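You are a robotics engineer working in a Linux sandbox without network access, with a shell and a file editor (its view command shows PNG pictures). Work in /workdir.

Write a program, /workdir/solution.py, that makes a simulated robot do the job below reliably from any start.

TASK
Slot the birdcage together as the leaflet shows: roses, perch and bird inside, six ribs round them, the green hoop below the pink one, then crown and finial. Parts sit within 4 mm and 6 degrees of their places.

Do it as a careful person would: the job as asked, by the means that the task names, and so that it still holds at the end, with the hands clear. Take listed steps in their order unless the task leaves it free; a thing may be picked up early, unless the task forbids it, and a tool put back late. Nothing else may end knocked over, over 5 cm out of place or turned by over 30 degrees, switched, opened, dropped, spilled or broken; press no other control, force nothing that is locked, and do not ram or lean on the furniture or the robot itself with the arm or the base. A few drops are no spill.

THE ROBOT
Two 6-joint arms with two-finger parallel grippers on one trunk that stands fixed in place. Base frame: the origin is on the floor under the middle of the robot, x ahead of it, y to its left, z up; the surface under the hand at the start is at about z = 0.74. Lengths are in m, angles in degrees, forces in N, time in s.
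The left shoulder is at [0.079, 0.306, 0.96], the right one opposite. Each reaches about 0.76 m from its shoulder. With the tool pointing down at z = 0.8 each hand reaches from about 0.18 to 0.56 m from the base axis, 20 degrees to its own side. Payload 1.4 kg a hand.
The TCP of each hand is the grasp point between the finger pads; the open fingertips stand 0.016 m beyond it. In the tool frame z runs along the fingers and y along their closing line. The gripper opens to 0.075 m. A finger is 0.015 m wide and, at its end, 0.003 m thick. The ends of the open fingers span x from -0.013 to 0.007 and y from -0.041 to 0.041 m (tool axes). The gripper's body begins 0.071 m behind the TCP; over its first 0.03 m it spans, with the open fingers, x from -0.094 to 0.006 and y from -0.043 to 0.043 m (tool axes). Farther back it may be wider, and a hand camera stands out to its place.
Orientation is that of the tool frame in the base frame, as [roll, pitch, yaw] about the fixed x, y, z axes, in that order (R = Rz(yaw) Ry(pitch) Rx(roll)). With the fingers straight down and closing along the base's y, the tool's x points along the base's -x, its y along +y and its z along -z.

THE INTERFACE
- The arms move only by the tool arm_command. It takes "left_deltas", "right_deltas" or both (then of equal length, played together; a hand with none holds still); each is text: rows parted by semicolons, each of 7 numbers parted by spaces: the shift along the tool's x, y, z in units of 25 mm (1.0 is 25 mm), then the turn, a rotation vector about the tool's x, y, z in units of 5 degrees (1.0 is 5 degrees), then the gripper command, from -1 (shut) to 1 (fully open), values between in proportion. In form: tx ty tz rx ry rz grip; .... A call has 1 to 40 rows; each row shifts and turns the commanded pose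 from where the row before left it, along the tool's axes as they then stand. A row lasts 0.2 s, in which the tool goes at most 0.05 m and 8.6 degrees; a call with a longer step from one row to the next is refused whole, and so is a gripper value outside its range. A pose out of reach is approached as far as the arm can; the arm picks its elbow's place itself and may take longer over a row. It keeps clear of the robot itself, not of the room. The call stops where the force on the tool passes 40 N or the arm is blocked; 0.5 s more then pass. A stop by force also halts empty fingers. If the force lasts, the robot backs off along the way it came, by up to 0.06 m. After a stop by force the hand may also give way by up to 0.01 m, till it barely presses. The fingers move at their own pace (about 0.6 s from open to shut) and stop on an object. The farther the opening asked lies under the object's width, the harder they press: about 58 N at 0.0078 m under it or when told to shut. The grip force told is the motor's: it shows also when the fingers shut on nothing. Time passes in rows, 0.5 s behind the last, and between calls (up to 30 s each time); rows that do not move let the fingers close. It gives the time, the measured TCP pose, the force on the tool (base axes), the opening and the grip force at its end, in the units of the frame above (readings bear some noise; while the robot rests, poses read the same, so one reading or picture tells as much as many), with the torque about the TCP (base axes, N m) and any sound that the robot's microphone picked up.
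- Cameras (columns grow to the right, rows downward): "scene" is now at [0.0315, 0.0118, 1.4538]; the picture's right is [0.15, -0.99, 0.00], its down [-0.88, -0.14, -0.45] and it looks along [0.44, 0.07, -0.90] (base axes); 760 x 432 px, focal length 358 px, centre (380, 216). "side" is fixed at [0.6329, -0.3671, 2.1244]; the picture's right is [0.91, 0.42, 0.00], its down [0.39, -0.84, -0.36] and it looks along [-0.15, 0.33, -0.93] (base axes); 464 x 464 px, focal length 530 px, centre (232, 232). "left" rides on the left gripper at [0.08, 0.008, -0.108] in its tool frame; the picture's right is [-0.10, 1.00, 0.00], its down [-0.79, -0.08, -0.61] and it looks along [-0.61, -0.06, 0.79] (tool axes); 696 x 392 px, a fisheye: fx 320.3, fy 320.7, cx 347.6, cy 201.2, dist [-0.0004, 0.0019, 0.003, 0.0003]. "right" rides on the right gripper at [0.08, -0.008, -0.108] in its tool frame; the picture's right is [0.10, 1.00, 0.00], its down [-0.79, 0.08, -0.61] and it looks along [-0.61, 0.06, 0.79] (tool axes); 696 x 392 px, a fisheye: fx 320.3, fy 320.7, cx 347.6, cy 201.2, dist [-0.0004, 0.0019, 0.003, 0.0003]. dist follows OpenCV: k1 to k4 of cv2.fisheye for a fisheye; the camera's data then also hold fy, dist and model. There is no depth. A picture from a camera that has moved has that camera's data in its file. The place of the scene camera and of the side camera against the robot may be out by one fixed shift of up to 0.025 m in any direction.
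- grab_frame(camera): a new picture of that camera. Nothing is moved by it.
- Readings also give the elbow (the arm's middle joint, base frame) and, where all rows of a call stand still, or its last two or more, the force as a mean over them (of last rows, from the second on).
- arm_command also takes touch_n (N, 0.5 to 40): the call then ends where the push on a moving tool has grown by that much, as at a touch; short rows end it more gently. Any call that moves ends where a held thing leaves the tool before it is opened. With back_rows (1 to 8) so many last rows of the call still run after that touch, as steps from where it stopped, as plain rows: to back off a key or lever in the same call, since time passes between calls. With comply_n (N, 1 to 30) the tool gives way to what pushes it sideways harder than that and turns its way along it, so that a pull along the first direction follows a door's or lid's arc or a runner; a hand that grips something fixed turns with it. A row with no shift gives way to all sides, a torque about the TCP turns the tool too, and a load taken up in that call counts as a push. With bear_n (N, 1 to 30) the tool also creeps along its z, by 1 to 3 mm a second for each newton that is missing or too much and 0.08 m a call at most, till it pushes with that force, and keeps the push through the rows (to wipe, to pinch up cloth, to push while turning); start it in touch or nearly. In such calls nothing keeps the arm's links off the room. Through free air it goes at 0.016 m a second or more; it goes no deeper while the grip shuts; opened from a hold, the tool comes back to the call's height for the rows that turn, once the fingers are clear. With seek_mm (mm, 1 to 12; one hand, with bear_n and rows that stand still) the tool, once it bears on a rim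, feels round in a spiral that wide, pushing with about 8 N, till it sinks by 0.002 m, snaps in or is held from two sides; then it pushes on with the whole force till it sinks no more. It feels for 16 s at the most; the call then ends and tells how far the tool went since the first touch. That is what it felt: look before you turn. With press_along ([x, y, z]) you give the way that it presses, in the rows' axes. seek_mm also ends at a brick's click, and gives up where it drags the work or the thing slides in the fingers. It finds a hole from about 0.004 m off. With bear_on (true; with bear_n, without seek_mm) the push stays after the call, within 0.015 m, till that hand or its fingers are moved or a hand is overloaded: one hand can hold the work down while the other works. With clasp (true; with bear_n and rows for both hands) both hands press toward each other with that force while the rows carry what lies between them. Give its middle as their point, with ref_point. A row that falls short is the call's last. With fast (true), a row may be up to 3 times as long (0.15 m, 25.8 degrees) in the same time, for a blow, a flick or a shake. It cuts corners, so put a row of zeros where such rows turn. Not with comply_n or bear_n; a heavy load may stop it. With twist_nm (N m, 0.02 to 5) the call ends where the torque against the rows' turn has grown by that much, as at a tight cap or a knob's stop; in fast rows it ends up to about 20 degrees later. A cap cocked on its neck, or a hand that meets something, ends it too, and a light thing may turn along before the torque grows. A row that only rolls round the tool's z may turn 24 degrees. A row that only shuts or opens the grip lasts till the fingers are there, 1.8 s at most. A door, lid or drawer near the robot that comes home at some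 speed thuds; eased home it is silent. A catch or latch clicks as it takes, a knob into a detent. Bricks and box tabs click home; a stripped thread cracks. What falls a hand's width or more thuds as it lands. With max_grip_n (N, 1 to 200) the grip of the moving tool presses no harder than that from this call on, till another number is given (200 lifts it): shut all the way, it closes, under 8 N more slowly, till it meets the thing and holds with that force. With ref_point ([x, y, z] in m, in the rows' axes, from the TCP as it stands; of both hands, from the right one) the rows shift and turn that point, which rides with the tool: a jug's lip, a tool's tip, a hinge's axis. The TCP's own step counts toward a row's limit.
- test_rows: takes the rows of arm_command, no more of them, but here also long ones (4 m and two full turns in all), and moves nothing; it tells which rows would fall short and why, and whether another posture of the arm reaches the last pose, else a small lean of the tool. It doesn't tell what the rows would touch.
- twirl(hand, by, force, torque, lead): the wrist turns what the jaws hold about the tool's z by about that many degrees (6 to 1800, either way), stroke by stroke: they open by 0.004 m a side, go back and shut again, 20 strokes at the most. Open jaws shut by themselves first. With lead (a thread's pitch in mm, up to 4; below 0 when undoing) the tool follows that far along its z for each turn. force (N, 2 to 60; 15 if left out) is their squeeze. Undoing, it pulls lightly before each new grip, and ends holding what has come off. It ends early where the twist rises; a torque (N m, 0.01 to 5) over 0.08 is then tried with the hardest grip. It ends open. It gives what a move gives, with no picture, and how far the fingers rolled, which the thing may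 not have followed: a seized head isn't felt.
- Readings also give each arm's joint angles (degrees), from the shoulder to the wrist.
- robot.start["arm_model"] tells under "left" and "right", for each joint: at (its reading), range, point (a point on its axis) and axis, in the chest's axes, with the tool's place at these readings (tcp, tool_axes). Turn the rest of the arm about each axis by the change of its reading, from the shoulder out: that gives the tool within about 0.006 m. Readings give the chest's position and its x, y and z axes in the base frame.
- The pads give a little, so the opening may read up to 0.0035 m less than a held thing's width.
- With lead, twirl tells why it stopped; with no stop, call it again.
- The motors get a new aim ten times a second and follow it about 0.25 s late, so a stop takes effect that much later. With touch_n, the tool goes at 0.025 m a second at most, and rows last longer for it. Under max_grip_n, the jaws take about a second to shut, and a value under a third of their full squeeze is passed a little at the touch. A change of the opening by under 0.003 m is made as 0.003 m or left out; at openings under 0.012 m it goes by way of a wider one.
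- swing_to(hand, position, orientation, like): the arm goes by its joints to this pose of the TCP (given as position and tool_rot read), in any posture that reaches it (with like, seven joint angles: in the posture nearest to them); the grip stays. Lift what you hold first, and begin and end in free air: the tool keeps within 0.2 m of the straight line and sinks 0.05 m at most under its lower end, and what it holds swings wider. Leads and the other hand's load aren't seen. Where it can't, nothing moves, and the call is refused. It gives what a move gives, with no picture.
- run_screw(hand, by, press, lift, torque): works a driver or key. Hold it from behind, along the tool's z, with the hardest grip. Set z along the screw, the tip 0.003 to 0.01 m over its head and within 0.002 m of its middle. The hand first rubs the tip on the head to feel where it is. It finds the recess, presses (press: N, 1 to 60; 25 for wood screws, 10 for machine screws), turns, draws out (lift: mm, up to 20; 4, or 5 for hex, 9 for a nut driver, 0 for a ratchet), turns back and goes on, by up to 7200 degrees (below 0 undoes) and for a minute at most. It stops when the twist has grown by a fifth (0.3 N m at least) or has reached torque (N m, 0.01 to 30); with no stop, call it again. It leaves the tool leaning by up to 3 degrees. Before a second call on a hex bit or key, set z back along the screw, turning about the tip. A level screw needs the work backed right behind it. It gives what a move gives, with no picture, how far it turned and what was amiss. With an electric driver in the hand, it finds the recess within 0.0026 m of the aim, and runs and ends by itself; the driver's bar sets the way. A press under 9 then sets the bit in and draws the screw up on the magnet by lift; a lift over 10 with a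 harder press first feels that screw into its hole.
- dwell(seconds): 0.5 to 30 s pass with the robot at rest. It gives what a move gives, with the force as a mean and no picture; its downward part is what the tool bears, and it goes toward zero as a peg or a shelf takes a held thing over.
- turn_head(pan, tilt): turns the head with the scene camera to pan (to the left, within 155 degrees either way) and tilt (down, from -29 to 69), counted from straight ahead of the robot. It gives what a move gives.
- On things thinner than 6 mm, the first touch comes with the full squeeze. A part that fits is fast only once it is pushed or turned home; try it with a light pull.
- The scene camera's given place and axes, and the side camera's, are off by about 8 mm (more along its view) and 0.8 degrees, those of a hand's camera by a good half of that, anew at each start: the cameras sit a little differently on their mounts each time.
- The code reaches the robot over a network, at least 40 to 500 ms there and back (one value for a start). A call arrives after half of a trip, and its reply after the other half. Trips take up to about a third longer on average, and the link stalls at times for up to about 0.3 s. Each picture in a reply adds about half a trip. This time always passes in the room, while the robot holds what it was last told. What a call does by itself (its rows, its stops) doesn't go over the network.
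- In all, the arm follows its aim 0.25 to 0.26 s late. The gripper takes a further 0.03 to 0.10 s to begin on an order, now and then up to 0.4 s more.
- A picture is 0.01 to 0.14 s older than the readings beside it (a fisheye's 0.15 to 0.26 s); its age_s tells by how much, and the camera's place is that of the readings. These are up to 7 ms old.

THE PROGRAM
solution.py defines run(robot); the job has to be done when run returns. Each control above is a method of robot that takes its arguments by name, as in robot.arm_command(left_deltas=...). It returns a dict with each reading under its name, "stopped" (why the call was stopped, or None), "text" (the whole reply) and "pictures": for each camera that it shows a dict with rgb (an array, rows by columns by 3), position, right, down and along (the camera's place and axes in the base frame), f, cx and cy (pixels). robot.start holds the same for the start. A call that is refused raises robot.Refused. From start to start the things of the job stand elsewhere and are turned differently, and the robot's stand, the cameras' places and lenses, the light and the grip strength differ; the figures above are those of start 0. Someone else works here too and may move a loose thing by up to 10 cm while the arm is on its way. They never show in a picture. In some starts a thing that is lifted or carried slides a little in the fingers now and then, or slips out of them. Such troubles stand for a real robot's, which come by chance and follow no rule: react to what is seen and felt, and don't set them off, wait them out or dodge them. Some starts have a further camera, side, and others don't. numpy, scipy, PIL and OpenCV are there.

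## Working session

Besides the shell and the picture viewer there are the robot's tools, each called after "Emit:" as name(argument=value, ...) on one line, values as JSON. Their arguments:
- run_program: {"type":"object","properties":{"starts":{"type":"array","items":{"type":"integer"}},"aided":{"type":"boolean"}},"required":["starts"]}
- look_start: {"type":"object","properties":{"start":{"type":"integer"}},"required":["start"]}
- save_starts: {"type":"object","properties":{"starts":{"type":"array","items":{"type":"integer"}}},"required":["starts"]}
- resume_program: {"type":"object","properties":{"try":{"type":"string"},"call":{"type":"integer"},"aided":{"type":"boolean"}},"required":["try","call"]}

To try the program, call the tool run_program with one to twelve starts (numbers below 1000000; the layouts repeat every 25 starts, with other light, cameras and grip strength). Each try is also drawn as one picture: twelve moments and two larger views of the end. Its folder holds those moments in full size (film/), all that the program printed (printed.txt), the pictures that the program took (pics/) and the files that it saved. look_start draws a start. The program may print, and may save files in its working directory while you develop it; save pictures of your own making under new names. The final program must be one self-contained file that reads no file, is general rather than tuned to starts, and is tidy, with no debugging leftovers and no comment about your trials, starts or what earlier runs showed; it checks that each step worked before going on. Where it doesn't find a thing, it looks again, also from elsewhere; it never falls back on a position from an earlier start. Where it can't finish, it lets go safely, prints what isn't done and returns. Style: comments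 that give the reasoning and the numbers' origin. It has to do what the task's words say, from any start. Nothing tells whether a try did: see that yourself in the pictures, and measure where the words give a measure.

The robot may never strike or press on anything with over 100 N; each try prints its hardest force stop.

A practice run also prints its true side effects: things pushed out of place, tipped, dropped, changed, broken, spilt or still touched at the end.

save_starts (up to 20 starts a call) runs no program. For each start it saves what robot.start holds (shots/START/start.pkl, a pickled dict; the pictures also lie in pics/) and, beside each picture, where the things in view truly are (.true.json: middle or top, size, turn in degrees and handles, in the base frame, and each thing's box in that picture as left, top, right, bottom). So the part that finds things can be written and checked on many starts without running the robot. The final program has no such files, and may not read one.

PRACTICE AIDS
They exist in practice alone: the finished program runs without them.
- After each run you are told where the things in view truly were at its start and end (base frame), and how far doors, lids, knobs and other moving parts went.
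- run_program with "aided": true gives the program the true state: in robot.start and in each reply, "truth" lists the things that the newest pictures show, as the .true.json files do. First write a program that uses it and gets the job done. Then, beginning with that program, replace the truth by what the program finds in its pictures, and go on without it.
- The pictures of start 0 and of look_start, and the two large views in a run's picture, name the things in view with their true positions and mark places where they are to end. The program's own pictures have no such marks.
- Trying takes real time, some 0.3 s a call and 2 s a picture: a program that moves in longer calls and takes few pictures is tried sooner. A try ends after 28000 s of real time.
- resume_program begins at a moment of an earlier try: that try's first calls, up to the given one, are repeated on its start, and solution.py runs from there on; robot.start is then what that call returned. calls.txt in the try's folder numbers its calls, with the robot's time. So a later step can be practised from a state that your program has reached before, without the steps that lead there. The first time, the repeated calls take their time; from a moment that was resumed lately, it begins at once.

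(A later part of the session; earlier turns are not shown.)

```bash
cd /workdir && cat src/j_find.py dev.py exp.py build.py tools/env.py tools/lg.sh tools/t40.py tools/t27.py
```

```text
# ----------------------------------------------------------------------------------------------
# Finding loose parts: patches of a part's colour, then every way that it can lie, then its outline
# ----------------------------------------------------------------------------------------------

MAIN_COLOUR = {"rose": "rose", "perch": "gold", "bird": "blue", "rib": "white", "green hoop": "green",
               "pink hoop": "pink", "crown": "gold", "finial": "white"}

# The turns in which each shape comes to rest on a level top. The bird's round body lets it roll a long way over.
RESTS = {"rose": [Y * 0, Y * 61, Y * 145], "perch": [Y * 91, Y * 180], "finial": [Y * 0, Y * 90], "crown": [Y * 0, Y * 180],
         "bird": [X * side * roll for side in (-1, 1) for roll in (76, 90, 105, 120, 135)] + [Y * -46, Y * -160],
         "rib": [X * -90, X * 90], "green hoop": [Y * 0], "pink hoop": [Y * 0]}
PEG_DEPTH = {"rose": 8, "perch": 10, "bird": 8, "finial": 8}

Sighting = collections.namedtuple("Sighting", "score T covariance")
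CONVINCING = 0.62       # a part in plain view scores 0.7 to 0.9, a patch that only has its colour under 0.6


def evidence(view, pixels, colours, known, depth=0.0):
    """For each colour, from 0 to 1: how far these pixels show it rather than what is known to be there.

    Where something known stands nearer than depth, or an arm is in the way, nothing can be told: 0.4."""
    eye, rays, rgb = view.T[:3, 3], view.rays(pixels), sample(view.balanced, pixels)
    ground = view.on_level(pixels, 0)
    expected = np.where(in_box(ground, MAT), COLOUR_NAMES.index("mat"), COLOUR_NAMES.index("wood"))
    nearest = np.full(len(rays), np.inf)
    for solid, T in [*known, *view.screens]:
        distance, colour = solid.cast(T, eye, rays)
        expected, nearest = np.where(distance < nearest, colour, expected), np.minimum(distance, nearest)
    blind = (nearest < depth) | ~view.shows(pixels) | behind_balls(eye, rays, np.inf, view.arms)
    usual = likeness(rgb, expected)
    return [np.where(blind, 0.4, (likeness(rgb, c) + 0.04) / (likeness(rgb, c) + usual + 0.16)) for c in colours]


def patches(view, kind, known):
    """The middles of the patches on the table that have a part's colour and about its size, largest first."""
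    solid, colour = SOLIDS[kind], COLOUR_NAMES.index(MAIN_COLOUR[kind])
    v, u = np.nonzero(likeness(cv2.GaussianBlur(view.balanced, (0, 0), 0.8), colour) > 0.4)
    ground = view.on_level(np.c_[u, v], 10)
    keep = in_box(ground, (TABLE_FRONT - 30, LEAFLET_FRONT, -650, 650))
    keep[keep] = evidence(view, np.c_[u, v][keep], [colour], known)[0] > 0.6
    mask = np.zeros((view.height, view.width), np.uint8)
    mask[v[keep], u[keep]] = 1
    mask = cv2.morphologyEx(cv2.morphologyEx(mask, cv2.MORPH_OPEN, np.ones((2, 2))), cv2.MORPH_CLOSE, np.ones((5, 5)))
    _, _, stats, middles = cv2.connectedComponentsWithStats(mask)
    mm = np.linalg.norm(view.on_level(middles[1:], 10) - view.T[:3, 3], axis=1) / view.f[0]
    share = stats[1:, 4] * mm ** 2 / (len(solid.skin()) * 2.5 ** 2 / 5)       # a shape shows about a fifth of its skin
    fits = (share > 0.15) & (share < 6) & (mm < 2.6) & (stats[1:, 4] > 12)
    return middles[1:][fits][np.argsort(-share[fits])]


def rest_poses(kind, view, pixel):
    """Every way in which a part can lie with its middle seen at this pixel, and whether the ground there is level."""
    solid, eye, ray = SOLIDS[kind], view.T[:3, 3], view.rays(pixel)
    large, level = solid.radius > 50, 0.0
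    for _ in range(2):
        spot = view.on_level(pixel, level + (3 if large else 12))
        around = support_under(spot + solid.radius * np.outer([0.3, 0.6, 0.9], heading(np.arange(0, 360, 10))).reshape(-1, 3))
        level = np.percentile(around, 96 if large else 50)
    poses = []
    for rest in RESTS[kind]:
        standing = kind in ROUND and rest[1] % 180 == 0
        height = -((solid.all_corners - solid.middle) @ turn(rest)[2]).min()
        middle = eye + ray * (level + height - eye[2]) / ray[2]
        for yaw in range(0, 1 if standing else 180 if "hoop" in kind else 360, 6 if large else 15):
            R = turn(Z * yaw) @ turn(rest)
            poses.append(pose(R, middle - R @ solid.middle))
    return np.array(poses), np.ptp(around) == 0


def in_holes(kind, view, pixel):
    """The poses of a part that stands with its peg in one of the strip's holes and is seen at this pixel."""
    holes = [hole for hole in STRIP_HOLES if kind in PEG_DEPTH
             and np.linalg.norm(view.on_level(pixel, STRIP_TOP + SOLIDS[kind].middle[2]) - hole - SOLIDS[kind].middle) < 14]
    return [pose(turn(Z * yaw), hole) for hole in holes for yaw in range(0, 1 if kind in ROUND else 360, 15)]


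class Cutout:
    """The evidence round one pixel on a coarse raster, against which a part's filled outline is scored."""

    def __init__(self, view, kind, pixel, known):
        self.view, self.solid, self.pixel = view, SOLIDS[kind], pixel
        distance = np.linalg.norm(view.on_level(pixel, 10) - view.T[:3, 3])
        cell = 2.0 if self.solid.radius > 50 else 1.2                          # mm
        self.step, self.half = cell * view.f[0] / distance, int(1.3 * self.solid.radius / cell) + 5
        self.slack, self.weight = int(0.6 * self.solid.radius / cell), 1 / distance
        grid = np.mgrid[-self.half - self.slack:self.half + self.slack + 1, -self.half - self.slack:self.half + self.slack + 1]
        self.main = COLOUR_NAMES.index(MAIN_COLOUR[kind])
        self.colours = sorted(set(self.solid.colours))
        maps = evidence(view, pixel + self.step * grid[::-1].reshape(2, -1).T, self.colours, known, distance - 25)
        self.maps = {c: m.reshape(grid[0].shape).astype(np.float32) for c, m in zip(self.colours, maps)}

    def score(self, T, slide=True):
        """How well the part at T covers the evidence, 0 to 1, and T slid along the ground to where it does so best."""
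        solid, size = self.solid, 2 * self.half + 1
        spots = (self.view.pixels(carry(T, solid.all_corners)) - self.pixel) / self.step + self.half
        pieces = np.split(np.int32(spots * 8), np.cumsum([len(c) for c in solid.corners])[:-1])
        label = np.zeros((size, size), np.uint8)
        for k in np.argsort(-np.linalg.norm(carry(T, solid.middles) - self.view.T[:3, 3], axis=1)):
            cv2.fillConvexPoly(label, cv2.convexHull(pieces[k]), int(solid.colours[k]) + 1, shift=3)
        rim = (cv2.dilate(label, np.ones((7, 7), np.uint8)) > 0) & (label == 0)
        i = j = self.slack
        if slide:
            stencil = np.float32(label == self.main + 1) - 0.5 * np.float32(rim)
            j, i = cv2.minMaxLoc(cv2.matchTemplate(self.maps[self.main], stencil, cv2.TM_CCORR))[3]
        maps = {c: m[i:i + size, j:j + size] for c, m in self.maps.items()}
        # The small pieces of another colour tell which way a part points, so they count double.
        weights = {c: (label == c + 1) * (1 if c == self.main else 2) for c in self.colours}
        score = (sum(np.sum(weights[c] * maps[c]) for c in self.colours)
                 / (sum(map(np.sum, weights.values())) + np.sum(np.maximum(maps[self.main][rim] - 0.3, 0)) + 1))
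        height = carry(T, solid.middle)[2]
        there = self.view.on_level(self.pixel + self.step * np.array([[j - self.slack, i - self.slack], [0, 0]]), height)
        return score, shifted(T, there[0] - there[1])


def about_middle(solid, T, mm, degrees):
    """A covariance given about a part's middle, told about its origin."""
    return spread_at(spread_of(mm, degrees), -T[:3, :3] @ solid.middle)


def seen_by(views, point):
    return [view for view in views if unhidden(view, point[None], view.screens, 25)[0]]


def sight_at(views, kind, pixel, known, hunches=()):
    """The likeliest pose of a part at a pixel of the first view, judged in all. hunches: poses it is thought to have."""
    solid, view = SOLIDS[kind], views[0]
    cutout, (poses, level) = Cutout(view, kind, pixel, known), rest_poses(kind, view, pixel)
    trials = [(*cutout.score(T), 0.5 if level else 3.0) for T in poses]
    trials += [(*cutout.score(T, False), 0.3) for T in in_holes(kind, view, pixel)]
    trials = [t for t in sorted(trials, key=lambda t: -t[0])[:24] if t[0] > 0.3]
    if not trials and not hunches:
        return Sighting(0.0, None, None)
    middle = carry(hunches[0] if hunches else trials[0][1], solid.middle)
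    others = [Cutout(v, kind, v.pixels(middle), known) for v in seen_by(views[1:], middle)[:2]]

    def joint(score, T):
        return np.average([score] + [c.score(T, False)[0] for c in others], weights=[c.weight for c in (cutout, *others)])

    chosen = []
    for _, T, give in sorted(trials, key=lambda t: -joint(*t[:2])):
        if len(chosen) < 4 and all(difference(kind, T, U)[1] > 25 or g != give for U, g in chosen):
            chosen.append((T, give))
    found = []
    for T, give in [*chosen, *((T, 1.0) for T in hunches)]:
        tip = 8 if kind == "bird" or give > 1 else 2.5
        fit = fit_solid(solid, T, about_middle(solid, T, [3, 3, give], [tip, tip, 8]),
                        [c.view for c in (cutout, *others)], known, tries=500)
        found.append(Sighting((fit.support + joint(cutout.score(fit.T, False)[0], fit.T)) / 2, fit.T, fit.covariance))
    return max(found, key=lambda s: s.score)


def sightings(views, kind, known, wanted):
    """Up to so many parts of a kind that the views show and that aren't among the known things."""
    spots = [(np.linalg.norm(view.on_level(pixel, 10) - view.T[:3, 3]), k, pixel)
             for k, view in enumerate(views) for pixel in patches(view, kind, known)[:6]]
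    found = []
    for _, k, pixel in sorted(spots, key=lambda s: s[0]):
        middles = [carry(s.T, SOLIDS[kind].middle) for s in found]
        if any(np.linalg.norm(views[k].on_level(pixel, m[2]) - m) < SOLIDS[kind].radius for m in middles):
            continue
        sighting = sight_at([views[k], *views[:k], *views[k + 1:]], kind, pixel, known)
        if sighting.score > CONVINCING and all(difference(kind, sighting.T, s.T)[0] > 15 for s in found):
            found.append(sighting)
        if sum(s.score > CONVINCING + 0.15 for s in found) >= wanted:
            break
    return sorted(found, key=lambda s: -s.score)[:wanted]


def difference(kind, A, B):
    """How many mm and degrees lie between two poses of a part, not counting turns that leave it the same."""
    middle = SOLIDS[kind].middle
    apart = np.linalg.norm(carry(A, middle) - carry(B, middle))
    if kind in ROUND:
        return apart, angle_between(A[:3, 2], B[:3, 2])
    return apart, min(np.linalg.norm(step_between(A, B @ twin)[3:]) for twin in twins(kind))
"""Development harness: loads src, records every call."""
import glob,pickle,time,sys,os,traceback
os.environ['OMP_NUM_THREADS']='1'; os.environ['OPENBLAS_NUM_THREADS']='1'
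for _f in sorted(glob.glob('/workdir/src/*.py')): exec(compile(open(_f).read(),_f,'exec'))
cv2.setNumThreads(1)
np.set_printoptions(precision=1,suppress=True,linewidth=200)
_log=open('log.txt','a'); _t0=time.time()
def log(*a):
    print('%5.0f'%(time.time()-_t0),*[('%.2f'%x if isinstance(x,(float,np.floating)) else x) for x in a],file=_log,flush=True)
_print=print
def print(*a,**k):
    _print(*a,**k)
    if 'file' not in k: log('PRINT',*a)
class Recorder:
    def __init__(s,robot): s._r=robot; s.start=robot.start; s.Refused=robot.Refused; s.calls=0; s.shots=0; s.last=robot.start; s.truth=robot.start.get('truth'); s.f=open('calls.pkl','ab')
    def __getattr__(s,name):
        def call(**k):
            r=getattr(s._r,name)(**k); s.calls+=1
            if r.get('truth'): s.truth=r['truth']
            pickle.dump((name,k,{a:b for a,b in r.items() if a not in('pictures','text')}),s.f); s.f.flush()
            if name=='grab_frame':
                s.shots+=1; s.pic=r['pictures'][k['camera']]
            elif name!='test_rows':
                s.last=r; h='left' if 'left_deltas' in k else 'right'
                o={a:b for a,b in k.items() if not a.endswith('deltas')}
                snd=[l for l in r['text'].split('\n') if 'sound' in l.lower() or 'heard' in l.lower()]
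                log('     #%d'%s.calls,name[:3],h[0],k.get(h+'_deltas','').count(';')+1,o or '','F',np.array(r[h+'_wrist_force']).round(0),'w %.1f/%.0fN'%(r[h+'_grip_width']*1000,r[h+'_grip_force']),r['stopped'] or '',*snd)
            return r
        return call
JOB=None
def th(T): z=T[:3,2]; return '%d/%d/r%d'%(round(angle_between(z,-Z)),round(np.degrees(np.arctan2(z[1],z[0]))),round(T[2,0]*10))
def gs(s): return '%s w%s @%s %s open %s c%.1f'%(s.hand[0],s.grasp and s.grasp.width,s.grasp and carry(s.grasp.G,Z*7).round().astype(int).tolist(),th(s.tool) if s.tool is not None else '',s.opening,s.cost)
def ps(T): return 'None' if T is None else '%s tilt %.1f yaw %.1f'%(T[:3,3],angle_between(T[:3,2],Z),np.degrees(np.arctan2(T[1,0],T[0,0]))) + (' axis %.0f'%np.degrees(np.arctan2(T[1,2],T[0,2])) if T[2,2]<.95 else '')
_look=Rig.look
def look(self,cam,things=()):
    before=self.tool(cam) if cam in HANDS else None; b0=self.board; v=_look(self,cam,things); r=self.robot; v.n=r.shots
    pic=dict(r.pic); pic['rgb']=np.asarray(pic['rgb'],np.uint8)
    pickle.dump(dict(pic=pic,cam=cam,read={k:x for k,x in r.last.items() if k not in('pictures','text')},T=v.T,tool=getattr(v,'tool',None),located=v.located,white=self.white[cam],opening=getattr(v,'opening',0),board=self.board,truth=r.truth,call=r.calls,
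        screens=[(round(self.opening(h)),self.tool(h)) for h in HANDS],arms=v.arms,parts=[(p.kind,p.T,p.place) for p in JOB.parts],hold=JOB.hold and (JOB.hold.hand,JOB.parts.index(JOB.hold.part),JOB.hold.P)),open('shot%03d.pkl'%r.shots,'wb'))
    log('     #%d'%r.calls,'shot',r.shots,cam[0],'NOT LOCATED' if not v.located else '' if before is None else step_between(before,v.tool),'' if b0 is self.board else 'BOARD MOVED %s'%step_between(b0,self.board)); return v
Rig.look=look
def wrap(name,before=None,after=None):
    f=getattr(Job,name)
    def g(self,*a,**k):
        if before: log(name.upper() if name in('fill',) else '  '+name,before(self,*a,**k))
        r=f(self,*a,**k)
        if after: log('   ='+name,after(self,r,*a,**k))
        return r
    setattr(Job,name,g)
def save(J,tag):
    g=J.rig; h=J.hold
    d=dict(calls=g.robot.calls,shots=g.robot.shots,rig={k:v for k,v in vars(g).items() if k not in('robot','first_views','finger_views','error','reply')},reply={k:v for k,v in g.reply.items() if k!='pictures'},
      error={k:vars(e) for k,e in g.error.items()},parts=[{k:v for k,v in vars(p).items() if k not in('solid','views')} for p in J.parts],hold=h and dict(vars(h),part=J.parts.index(h.part)),
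      job={k:v for k,v in vars(J).items() if k not in('rig','hold','parts')})
    pickle.dump(d,open('state%04d.pkl'%g.robot.calls,'wb')); return '%s [state %d] t=%.0f'%(tag,g.robot.calls,g.reply['clock'])
def restore(path,robot):
    global JOB
    d=pickle.load(open(path,'rb')); J=JOB=Job.__new__(Job); g=J.rig=Rig.__new__(Rig); vars(g).update(d['rig']); g.robot=robot; g.reply=robot.last=d['reply']; g.first_views=[]; g.finger_views={h:[None]*4 for h in HANDS}
    robot.calls,robot.shots=d['calls'],d['shots']; g.error={}; vars(J).update(d['job'])
    for k,e in d['error'].items(): g.error[k]=ArmError.__new__(ArmError); vars(g.error[k]).update(e)
    J.parts=[Part(p['kind']) for p in d['parts']]
    for p,q in zip(J.parts,d['parts']): vars(p).update(q)
    J.hold=None
    if d['hold']: J.hold=Hold.__new__(Hold); vars(J.hold).update(d['hold']); J.hold.part=J.parts[d['hold']['part']]
    return J
_init=Job.__init__
def init(self,robot):
    global JOB
    JOB=self; _init(self,robot); log('board',ps(self.rig.board))
Job.__init__=init
wrap('fill',lambda J,n:save(J,'%d %s'%(n,PLACES[n][0])))
wrap('pass_on',lambda J,n:save(J,''))
wrap('pick',lambda J,p,s:'%s at %s: %s'%(p.kind,ps(p.T),gs(s)))
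wrap('sight',None,lambda J,r,p,v:'%s %s'%(r,ps(p.T)))
wrap('hand_over',lambda J,m:'giver %s %s taker %s c%.1f'%(th(m.giver_tool),m.giver_tool[:3,3].round(),gs(m.taker),m.cost))
wrap('set_down',lambda J,s:gs(s)); wrap('put_down',lambda J:'')
wrap('insert',lambda J,n,s:gs(s))
wrap('search',lambda J,kind=None,earlier=():kind,lambda J,r,*a,**k:'lost %s'%[p.kind for p in J.lost()])
wrap('watch',None,lambda J,r,h,*a:'%s %s %s'%(r,th(J.rig.tool(h)),J.rig.tool(h)[:3,3].round()))
_measure=Job.measure
def measure(J,*w):
    P=J.hold.P; r=_measure(J,*w); h=J.hold; kind=h.part.kind; T=h.part.T
    n=next((k for k in range(len(PLACES)) if not J.filled(k)),0); tip=carry(T,-Z*ENTRY[kind]*(kind in PEG_DEPTH or kind=='rib'))-J.target(n)[:3,3]
    log('   =measure sup %.2f dP %s'%(h.support,step_between(P,h.P)),'tip %s h %.1f lean %s'%(tip[:2],T[2,3]-J.target(n)[2,3],(turn_of(swing(Z,T[:3,2]))[:2] if kind in ROUND else min((step_between(J.target(n)@t,T)[3:] for t in twins(kind)),key=np.linalg.norm))) if np.hypot(*tip[:2])<25 else ps(T))
    return r
Job.measure=measure
wrap('verify',None,lambda J,r,p,n,v:'%s off %s'%(p.kind,np.round(difference(p.kind,J.target(n),p.T),1)))
_run=run
def run(robot):
    if robot.start['clock']>0:
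        J=restore(open('/workdir/resume.txt').read().strip(),robot)
        for n in range(len(PLACES)):
            if not J.filled(n) and (n>STOP or not J.fill(n)): break
        J.finish()
    else: _run(robot)
STOP=99
"""build.py [dev]: solution.py = the src files in order; with dev, the recorder is appended."""
import glob,sys
text=''.join(open(f).read().rstrip('\n')+'\n\n\n' for f in sorted(glob.glob('/workdir/src/*.py'))).rstrip('\n')+'\n'
if 'dev' in sys.argv:
    dev=open('/workdir/dev.py').read(); dev=dev[dev.index('cv2.setNumThreads'):]
    text='import os\nos.environ["OMP_NUM_THREADS"]="1"; os.environ["OPENBLAS_NUM_THREADS"]="1"\n'+text+'\n\nimport pickle,time,sys,traceback\n'+dev+'\n'+open('/workdir/exp.py').read()+'''
_inner=run
def run(robot):
    try: _inner(Recorder(robot))
    except Exception:
        log(traceback.format_exc()); raise
'''
open('/workdir/solution.py','w').write(text); compile(text,'solution.py','exec'); print(text.count('\n'),'lines')
import sys,glob,pickle,time,json,os
for _f in sorted(glob.glob('/workdir/src/*.py')): exec(compile(open(_f).read(),_f,'exec'))
np.set_printoptions(precision=2,suppress=True,linewidth=200)
_o=dict(globals()); exec(open('/workdir/tools/old_board.py').read(),_o); old_locate=_o['locate_camera']
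def rundir(run):
    a=str(run).split('s'); return sorted(glob.glob(f'/workdir/runs/{int(a[0]):03d}_start'+(a[1] if len(a)>1 else '*')))[0]
def load(run,n): return pickle.load(open(f'{rundir(run)}/shot{int(n):03d}.pkl','rb'))
def start(s): return pickle.load(open(f'/workdir/shots/{s}/start.pkl','rb'))
def truth(s):
    out={}
    for f in sorted(glob.glob(f'/workdir/shots/{s%25}/pics/*.true.json')):
        for t in json.load(open(f))['things']: out[(t['name'],tuple(t['centre']))]=t
    return list(out.values())
def true_board(s):
    t=[t for t in truth(s) if t['name']=='green hoop'][0]; c=np.array(t['centre'])*1000
    return pose(p=[c[0]-10,c[1]+187,746])
def read_pose(rd,h): return pose(Rotation.from_euler('xyz',rd[h+'_tool_rot'],degrees=True).as_matrix(),np.array(rd[h+'_position'])*1000)
_s=open('/workdir/tools/meas.py').read(); exec(_s[_s.index('def ortho'):_s.index('def loc6')])
def loc(run,n):
    d=load(run,n); v=View(d['pic']); B=true_board(int(rundir(run).split('start')[1])); g=inverse(B)@v.told
    r=old_locate(v,g,(12,3)); v.T=r[0] if r else g; v.ok=r is not None; v.read=d['read']; v.tool=inverse(B)@read_pose(d['read'],d['cam']) if d['cam'] in('left','right') else None; v.guess=g; v.hand=d['cam']
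    v.opening=d['read'][d['cam']+'_grip_width']*1000 if d['cam'] in HANDS else 0; balance(v)
    return v
def balance(v):
    w=white_of(v); v.balanced=v.rgb/(w if w is not None else np.float32([180,180,180])); return v
def overlay(v,items,centre,half=34,S=300,screens=(),gamma=.75,dots=True):
    c=v.pixels(centre); h=half*v.f[0]/np.linalg.norm(centre-v.T[:3,3]); k=2*h/S; sg=-1 if v.dist is not None else 1
    im=cv2.warpAffine(v.rgb[:,:,::-1].copy(),np.array([[sg*k,0,c[0]-sg*h],[0,sg*k,c[1]-sg*h]]),(S,S),flags=cv2.INTER_CUBIC|cv2.WARP_INVERSE_MAP)
    im=np.uint8(255*np.clip(im/255,0,1)**gamma).copy()
    for j,(solid,T) in enumerate(items):
        for p in (v.pixels(outline(solid,T,v,[*v.screens,*screens],2.5)[0])-c)*sg/k+S/2: cv2.circle(im,tuple(np.int32(p*16)),12,((0,0,255),(0,255,255),(255,255,0))[j%3],-1,cv2.LINE_AA,4)
    return im
def shot(run,n):
    d=load(run,n); v=View(d['pic']); v.T=d['T']; v.tool=d['tool']; v.located=d['located']; v.balanced=v.rgb/d['white']; v.opening=d['opening']; v.hand=d['cam']; v.d=d; v.n=n
    v.screens=[(gripper_solid(round(v.opening)),v.tool)] if v.tool is not None else []
    if 'screens' in d: v.screens=[(gripper_solid(o),T) for o,T in d['screens']]+[(BEAM,inverse(d['board']))]; v.arms=d['arms']; v.parts=d['parts']
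    return v
def calls(run):
    f=open(rundir(run)+'/calls.pkl','rb'); out=[]
    while True:
        try: out.append(pickle.load(f))
        except EOFError: return out

def known(v,*but): return [(FIXTURES,np.eye(4))]+[(SOLIDS[k],T) for i,(k,T,_) in enumerate(v.parts) if T is not None and i not in but]
def ps(T): return 'None' if T is None else '%s tilt %.1f yaw %.1f'%(T[:3,3].round(1),angle_between(T[:3,2],Z),np.degrees(np.arctan2(T[1,0],T[0,0])))
def th(T): z=T[:3,2]; return '%d/%d/r%d'%(round(angle_between(z,-Z)),round(np.degrees(np.arctan2(z[1],z[0]))),round(T[2,0]*10))
def gs(s): return '%s w%s @%s %s open %s c%.1f'%(s.hand[0],s.grasp and s.grasp.width,s.grasp and carry(s.grasp.G,Z*7).round().astype(int).tolist(),th(s.tool) if s.tool is not None else '',s.opening,s.cost)
def montage(ims,cols=4,name='a'):
    ims=list(ims)
    while len(ims)%cols: ims.append(0*ims[0])
    cv2.imwrite('/workdir/v/%s.png'%name,np.vstack([np.hstack(ims[i:i+cols]) for i in range(0,len(ims),cols)]))
#!/bin/bash
# lg.sh RUN START from_call to_call : log between two call numbers
awk -v a=$3 -v b=$4 '{ if (match($0,/#[0-9]+ /)) n=substr($0,RSTART+1,RLENGTH-2)+0; if (n>=a && n<=b) print substr($0,7,'${5:-150}') }' /workdir/runs/$(printf %03d $1)_start$2/log.txt | sed 's/  */ /g'
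exec(open('/workdir/tools/env.py').read())
ims=[]
for a in sys.argv[1:]:
    run,n=a.split(':'); v=shot(run,int(n)); im=np.uint8(255*(v.rgb[:,:,::-1]/255.)**.8).copy()
    p,_,_,c=MARKS; k=unhidden(v,p+.3*Z,[(FIXTURES,np.eye(4)),*v.screens],3)&(np.arange(len(p))%3==0)
    for q in v.pixels(p[k]): cv2.circle(im,tuple(np.int32(q*16)),8,(0,255,255),-1,cv2.LINE_AA,4)
    for kind,T,_ in v.parts:
        if T is not None:
            for q in v.pixels(outline(SOLIDS[kind],T,v,v.screens,3)[0]): cv2.circle(im,tuple(np.int32(q*16)),10,(0,0,255),-1,cv2.LINE_AA,4)
    if v.hand in HANDS: im=im[::-1,::-1]
    im=cv2.resize(np.ascontiguousarray(im),(696,392)); cv2.putText(im,f"{a} {v.hand} {v.located}",(5,20),0,.7,(0,255,255),2); ims.append(im)
montage(ims,2)
# dry run of the planner on layouts/S.pkl.  usage: t27.py [kinds=bird,perch] starts...
t0=__import__('time').time()
exec(open('/workdir/tools/env.py').read())
class FakeRig:
    class robot: Refused=KeyError
def levelled(k,T): return at_rest(k,T,T[:3,3]+Z*100)
class Dry(Job):
    def __init__(s,n):
        d=pickle.load(open('layouts/%d.pkl'%n,'rb')); s.rig=FakeRig(); s.rig.board=d['board']; s.hold=None; s.failed=[]; s.parts=[Part(k) for k,_ in PLACES]
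        for k,T in d['parts']+[('rib',T) for T in IN_RACK]+list(ON_RAILS.items()): s.lost(k)[0].T=levelled(k,T)
    def things(s,*but): return [(FIXTURES,np.eye(4))]+[(p.solid,p.T) for p in s.parts if p.T is not None and p not in but]
    def pick(s,part,st): print(' PICK',part.kind[0],gs(st),end=' '); s.hold=Hold(st.hand,part,inverse(st.grasp.G),st.grasp,st.grasp.width)
    def hand_over(s,m): print('-> meet %.1f'%m.cost,th(m.giver_tool),gs(m.taker),end=' '); r=s.hold.rest; s.hold=Hold(m.taker.hand,s.hold.part,inverse(m.taker.grasp.G),m.taker.grasp,m.taker.grasp.width); s.hold.rest=r
    def set_down(s,st): s.hold.part.T=levelled(s.hold.part.kind,st.tool@s.hold.P); print('-> down',s.hold.part.T[:3,3].round(),th(st.tool),end=' '); s.hold=None
    def insert(s,n,st):
        p=s.hold.part; p.T=st.tool@s.hold.P; t=difference(p.kind,s.target(n),p.T)[1]; print('-> in',th(st.tool),'o%d c%.1f'%(st.opening,st.cost),'(%.0f off)'%t if t>5 else '',end=''); p.place=n if t<5 else None; s.hold=None
    def search(s,kind=None,earlier=()): raise Trouble('search')
    def regain(s): raise SystemExit
def gs(s): return '%s w%d @%s %s o%d c%.1f'%(s.hand[0],s.grasp.width,str(carry(s.grasp.G,Z*7).round().astype(int).tolist()).replace(' ',''),th(s.tool),s.opening,s.cost)
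if __name__=='__main__':
  kinds=[a[6:].split(',') for a in sys.argv[1:] if a.startswith('kinds=')]
  for s in [int(a) for a in sys.argv[1:] if a.isdigit()]:
    J=Dry(s)
    for n,(kind,_) in enumerate(PLACES):
        t0=time.time(); ok=False
        if not kinds or kind.split()[0] in kinds[0]:
            print(s,kind[:6],end=':')
            try: ok=J.fill(n)
            except SystemExit: pass
            print(' %.0fs'%(time.time()-t0),'' if ok else 'FAILED',flush=True)
        if not ok:
            p=J.hold.part if J.hold else sorted(J.loose(kind),key=lambda p:-p.T[1,3])[0]; J.hold=None; p.T=PLACES[n][1]; p.place=n
```

```bash
cd /workdir && tools/lg.sh 15 48 150 230 200 | head -120
```

```text
 #150 arm r 1 {'max_grip_n': 200} F [-1. 0. 1.] w 40.7/0N 
 #151 arm r 4 F [ 1. 2. -2.] w 40.7/0N 
 #152 shot 60 r [-0.4 0.4 -0.4 -0.1 0.1 0.1] 
 #153 shot 61 l [ 0. 0.1 0. 0. 0. -0. ] 
PRINT Trying again, as the bird sits 1 mm and 119 degrees off its place
 pick bird at [-0.2 0.3 75. ] tilt 1.3 yaw 171.3: r w22 @[0, 0, 13] 60/-8/r-9 open 40 c1.5
 #154 arm l 15 F [2. 1. 2.] w 32.3/0N 
 #155 arm r 26 F [-1. -0. 0.] w 40.7/0N 
 #156 shot 62 r [-0.4 0. -0.8 -0. 0.1 0.1] 
 =sight True [ 0.5 -0.1 75. ] tilt 0.6 yaw 172.0
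 #157 arm r 1 F [-0. 0. -0.] w 40.7/0N 
 #158 arm r 8 {'touch_n': 10} F [-1. -3. 0.] w 40.7/0N 
 #159 arm r 1 {'max_grip_n': 7} F [-0. -0. 1.] w 20.7/11N 
 #160 arm r 1 {'max_grip_n': 25} F [ 0. -0. 0.] w 20.4/22N 
 #161 arm r 4 F [-0. -0. -1.] w 20.4/22N 
 #162 shot 63 r [-0.3 -0.1 -0.8 -0. 0.1 0. ] 
 =measure sup 0.63 dP [-1. 0.2 0.3 -0.8 0.5 -0. ] tip [2. 0.4] h 28.5 lean [ 0.4 1. -117.3]
 pass_on [state 162] t=322
 insert r w22 @[2, 0, 10] 60/110/r-9 open 40 c1.7
 #163 arm r 21 F [ 2. 1. -0.] w 20.4/22N 
 #164 arm l 22 F [-0. 1. 1.] w 32.3/0N 
 =watch True 36/-89/r-6 [ -8. 55. 175.]
 #165 shot 64 r [ 0.4 -0.5 0.6 -0. 0. -0.1] 
 #166 shot 65 l [ 0.4 0.3 0.1 0. -0. -0. ] 
 =measure sup 0.70 dP [ 0.4 -0. -0.6 0.2 -0.5 -0. ] tip [-1. -2.8] h 18.7 lean [ 0.3 -0. -0.3]
 #167 arm r 2 {'touch_n': 10} F [-1. -0. 1.] w 20.4/22N 
 #168 arm r 1 F [-2. 0. -0.] w 20.4/22N 
 #169 shot 66 r [ 0.5 -0.2 0. 0. -0. -0.1] 
 #170 shot 67 l [-0. 0. 0. 0. 0. -0.] 
 =measure sup 0.69 dP [ 0.1 -0.1 -0. -0.4 -0.2 -0.4] tip [ 0.3 -0.5] h 9.9 lean [ 0.4 -0.1 0.5]
 #171 arm r 13 {'touch_n': 10} F [ 0. -0. 2.] w 20.4/22N 
 #172 shot 68 r [-0.6 0.4 0.2 0. 0. 0. ] 
 #173 shot 69 l [-0. 0. -0. 0. 0. -0.] 
 =measure sup 0.58 dP [-0.1 0.1 -0.1 -0.1 -0.2 0.1] tip [0.2 1. ] h -0.0 lean [0.8 0.4 0.6]
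 #174 arm r 1 {'max_grip_n': 200} F [0. 0. 0.] w 39.5/0N 
 #175 arm r 4 F [-3. -0. -0.] w 39.5/0N 
 #176 shot 70 r [ 0.4 -0.3 -0.2 -0. -0. -0. ] 
 #177 shot 71 l [ 0. -0. 0. 0. -0. 0.] 
 =verify bird off [0.4 0.8]
FILL 5 rib [state 177] t=350
 pick rib at [-14.4 375.1 20. ] tilt 0.1 yaw 179.5: l w4 @[0, 0, 100] 45/-1/r-7 open 22.0 c1.2
 #178 arm l 16 F [ 0. 1. -0.] w 22.3/0N 
 #179 shot 72 l [-0.2 0.3 0.4 -0. -0.2 0. ] 
 =sight True [-14.4 375.2 20.3] tilt 0.0 yaw 179.6
 #180 arm l 1 F [ 2. 0. -1.] w 22.3/0N 
 #181 arm l 8 {'touch_n': 10} F [-2. -1. 1.] w 22.3/0N 
 #182 arm l 1 F [-1. -0. 0.] w 22.3/0N 
 #183 arm l 1 {'max_grip_n': 200} F [-1. -0. 0.] w 3.2/58N 
 #184 arm l 4 F [-0. -0. -2.] w 3.2/58N 
 #185 shot 73 l [-0. -0.3 0. -0. -0. -0. ] 
 =measure sup 0.95 dP [-0. 0.5 -1. -0.5 0.4 0. ] [-16.5 375.2 50.2] tilt 0.5 yaw 179.9
 pass_on [state 185] t=365
 hand_over giver 75/-82/r-10 [-40. -22. 174.] taker r w4 @[-36, 0, 148] 61/98/r-9 open 22 c5.0 c9.8
 #186 arm r 18 F [ 1. -0. 2.] w 39.5/0N 
 #187 arm l 21 F [-1. 1. 1.] w 3.2/58N 
 #188 arm r 21 F [-0. 0. 0.] w 21.6/0N 
 #189 shot 74 l NOT LOCATED 
 #190 shot 75 r [ 0.3 -0. 0.5 0.1 0. -0. ] 
 =measure sup 0.64 dP [-1.2 -0.8 0.7 1.4 -0.6 0.8] [-32.1 -77. 84.7] tilt 29.7 yaw 96.5 axis 98
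 #191 arm r 8 {'touch_n': 10} F [2. 0. 0.] w 21.6/0N 
 #192 arm r 1 {'max_grip_n': 200} F [ 0. -0. -0.] w 3.4/58N 
 #193 arm l 1 {'max_grip_n': 200} F [-1. 0. 1.] w 21.1/0N 
 #194 arm l 4 F [ 1. -1. -1.] w 21.1/0N 
 #195 shot 76 r [-0. 0.1 0.1 0. 0. 0. ] 
 #196 shot 77 l NOT LOCATED 
 =measure sup 0.91 dP [ 0.9 0.1 -0.7 -0.1 0.4 -0. ] [-33.3 -78.8 82. ] tilt 30.1 yaw 97.2 axis 97
 #197 arm l 16 F [ 0. -0. -1.] w 21.1/0N 
 pass_on [state 197] t=397
 insert r w4 @[-35, 0, 148] 90/30/r-10 open 22 c2.3
 #198 arm r 15 F [0. 0. 1.] w 3.4/58N 
 #199 arm l 13 F [ 1. -1. 1.] w 21.1/0N 
 =watch True 24/-90/r-4 [ 43. 97. 172.]
 #200 shot 78 r NOT LOCATED 
 #201 shot 79 l [-0.3 -0.4 0.1 0. -0. -0.1] 
 =measure sup 0.70 dP [-0.4 0.1 0.4 -0.5 -0.2 -0.1] tip [0.8 0.2] h 27.9 lean [-0.1 -0.6 0.8]
 #202 arm r 2 {'touch_n': 10} F [0. 0. 1.] w 3.4/58N 
 #203 shot 80 r NOT LOCATED 
 #204 shot 81 l [ 0. -0. 0.1 -0. 0. 0. ] 
 =measure sup 0.72 dP [ 0.5 -0.1 -0.2 -0.1 0.2 -0.1] tip [-0.3 -0.3] h 19.7 lean [-0.1 0.1 0.2]
 #205 arm r 18 {'touch_n': 10} F [-3. -2. 4.] w 3.5/58N 
 #206 shot 82 r NOT LOCATED 
 #207 shot 83 l [-0. -0. 0. -0. -0. 0.] 
 =measure sup 0.74 dP [ 0.3 -0.4 -0.3 -0.1 0.1 -0.2] tip [ 1.6 -0. ] h -0.4 lean [ 0. -0.2 0.1]
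 #208 arm r 1 {'max_grip_n': 200} F [-1. -0. -0.] w 22.4/0N 
 #209 arm r 4 F [ 1. 0. -0.] w 22.4/0N 
 #210 shot 84 r NOT LOCATED 
 #211 shot 85 l [ 0.1 0. 0. -0. -0. 0. ] 
 =verify rib off [2. 0.9]
FILL 6 rib [state 211] t=417
 pick rib at [-14.2 329.2 20.2] tilt 0.3 yaw 179.8: l w4 @[-32, 0, 151] 15/0/r-3 open 22.0 c2.5
 #212 arm l 19 F [ 0. -0. 1.] w 21.1/0N 
 #213 shot 86 l [ 1.7 -0.7 0.9 -0.3 -0. -0.2] 
 =sight True [-13.8 329.1 20.3] tilt 0.5 yaw 179.6
 #214 arm l 1 F [ 0. -1. 0.] w 21.1/0N 
 #215 arm l 8 {'touch_n': 10} F [-2. 0. 0.] w 21.1/0N 
 #216 arm l 1 {'max_grip_n': 200} F [-1. -0. 1.] w 3.4/58N 
 #217 arm l 4 F [-1. -1. -1.] w 3.4/59N 
 #218 shot 87 l [-0.1 0.4 -0.5 -0. 0.1 0.1] 
 =measure sup 0.96 dP [-0.8 -0.2 -0. 0.1 -0.2 0.1] [-13.5 329.6 48.4] tilt 0.8 yaw 179.5
 pass_on [state 218] t=430
 hand_over giver 75/-82/r0 [-101. -180. 84.] taker r w14 @[1, -9, 73] 4/19/r0 open 32 c3.6 c7.9
 #219 arm r 16 F [1. 1. 0.] w 22.4/0N 
PRINT Trying again, as no clear way for the left hand
 pass_on [state 219] t=436
 hand_over giver 75/-82/r0 [-101. -180. 84.] taker r w14 @[1, -9, 73] 4/19/r0 open 32 c3.6 c7.9
PRINT Trying again, as no clear way for the left hand
 pass_on [state 219] t=436
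 hand_over giver 75/-82/r0 [-101. -180. 84.] taker r w14 @[1, -9, 73] 4/19/r0 open 32 c3.6 c7.9
PRINT Trying again, as no clear way for the left hand
 pass_on [state 219] t=436
 hand_over giver 75/-82/r0 [-101. -180. 84.] taker r w14 @[1, -9, 73] 4/19/r0 open 32 c3.6 c7.9
PRINT Trying again, as no clear way for the left hand
 pass_on [state 219] t=436
 hand_over giver 75/-82/r0 [-101. -180. 84.] taker r w14 @[1, -9, 73] 4/19/r0 open 32 c3.6 c7.9
PRINT Trying again, as no clear way for the left hand
 pass_on [state 219] t=436
 hand_over giver 75/-82/r0 [-101. -180. 84.] taker r w14 @[1, -9, 73] 4/19/r0 open 32 c3.6 c7.9
PRINT Trying again, as no clear way for the left hand
 pass_on [state 219] t=436
 hand_over giver 75/-82/r0 [-101. -180. 84.] taker r w14 @[1, -9, 73] 4/19/r0 open 32 c3.6 c7.9
```

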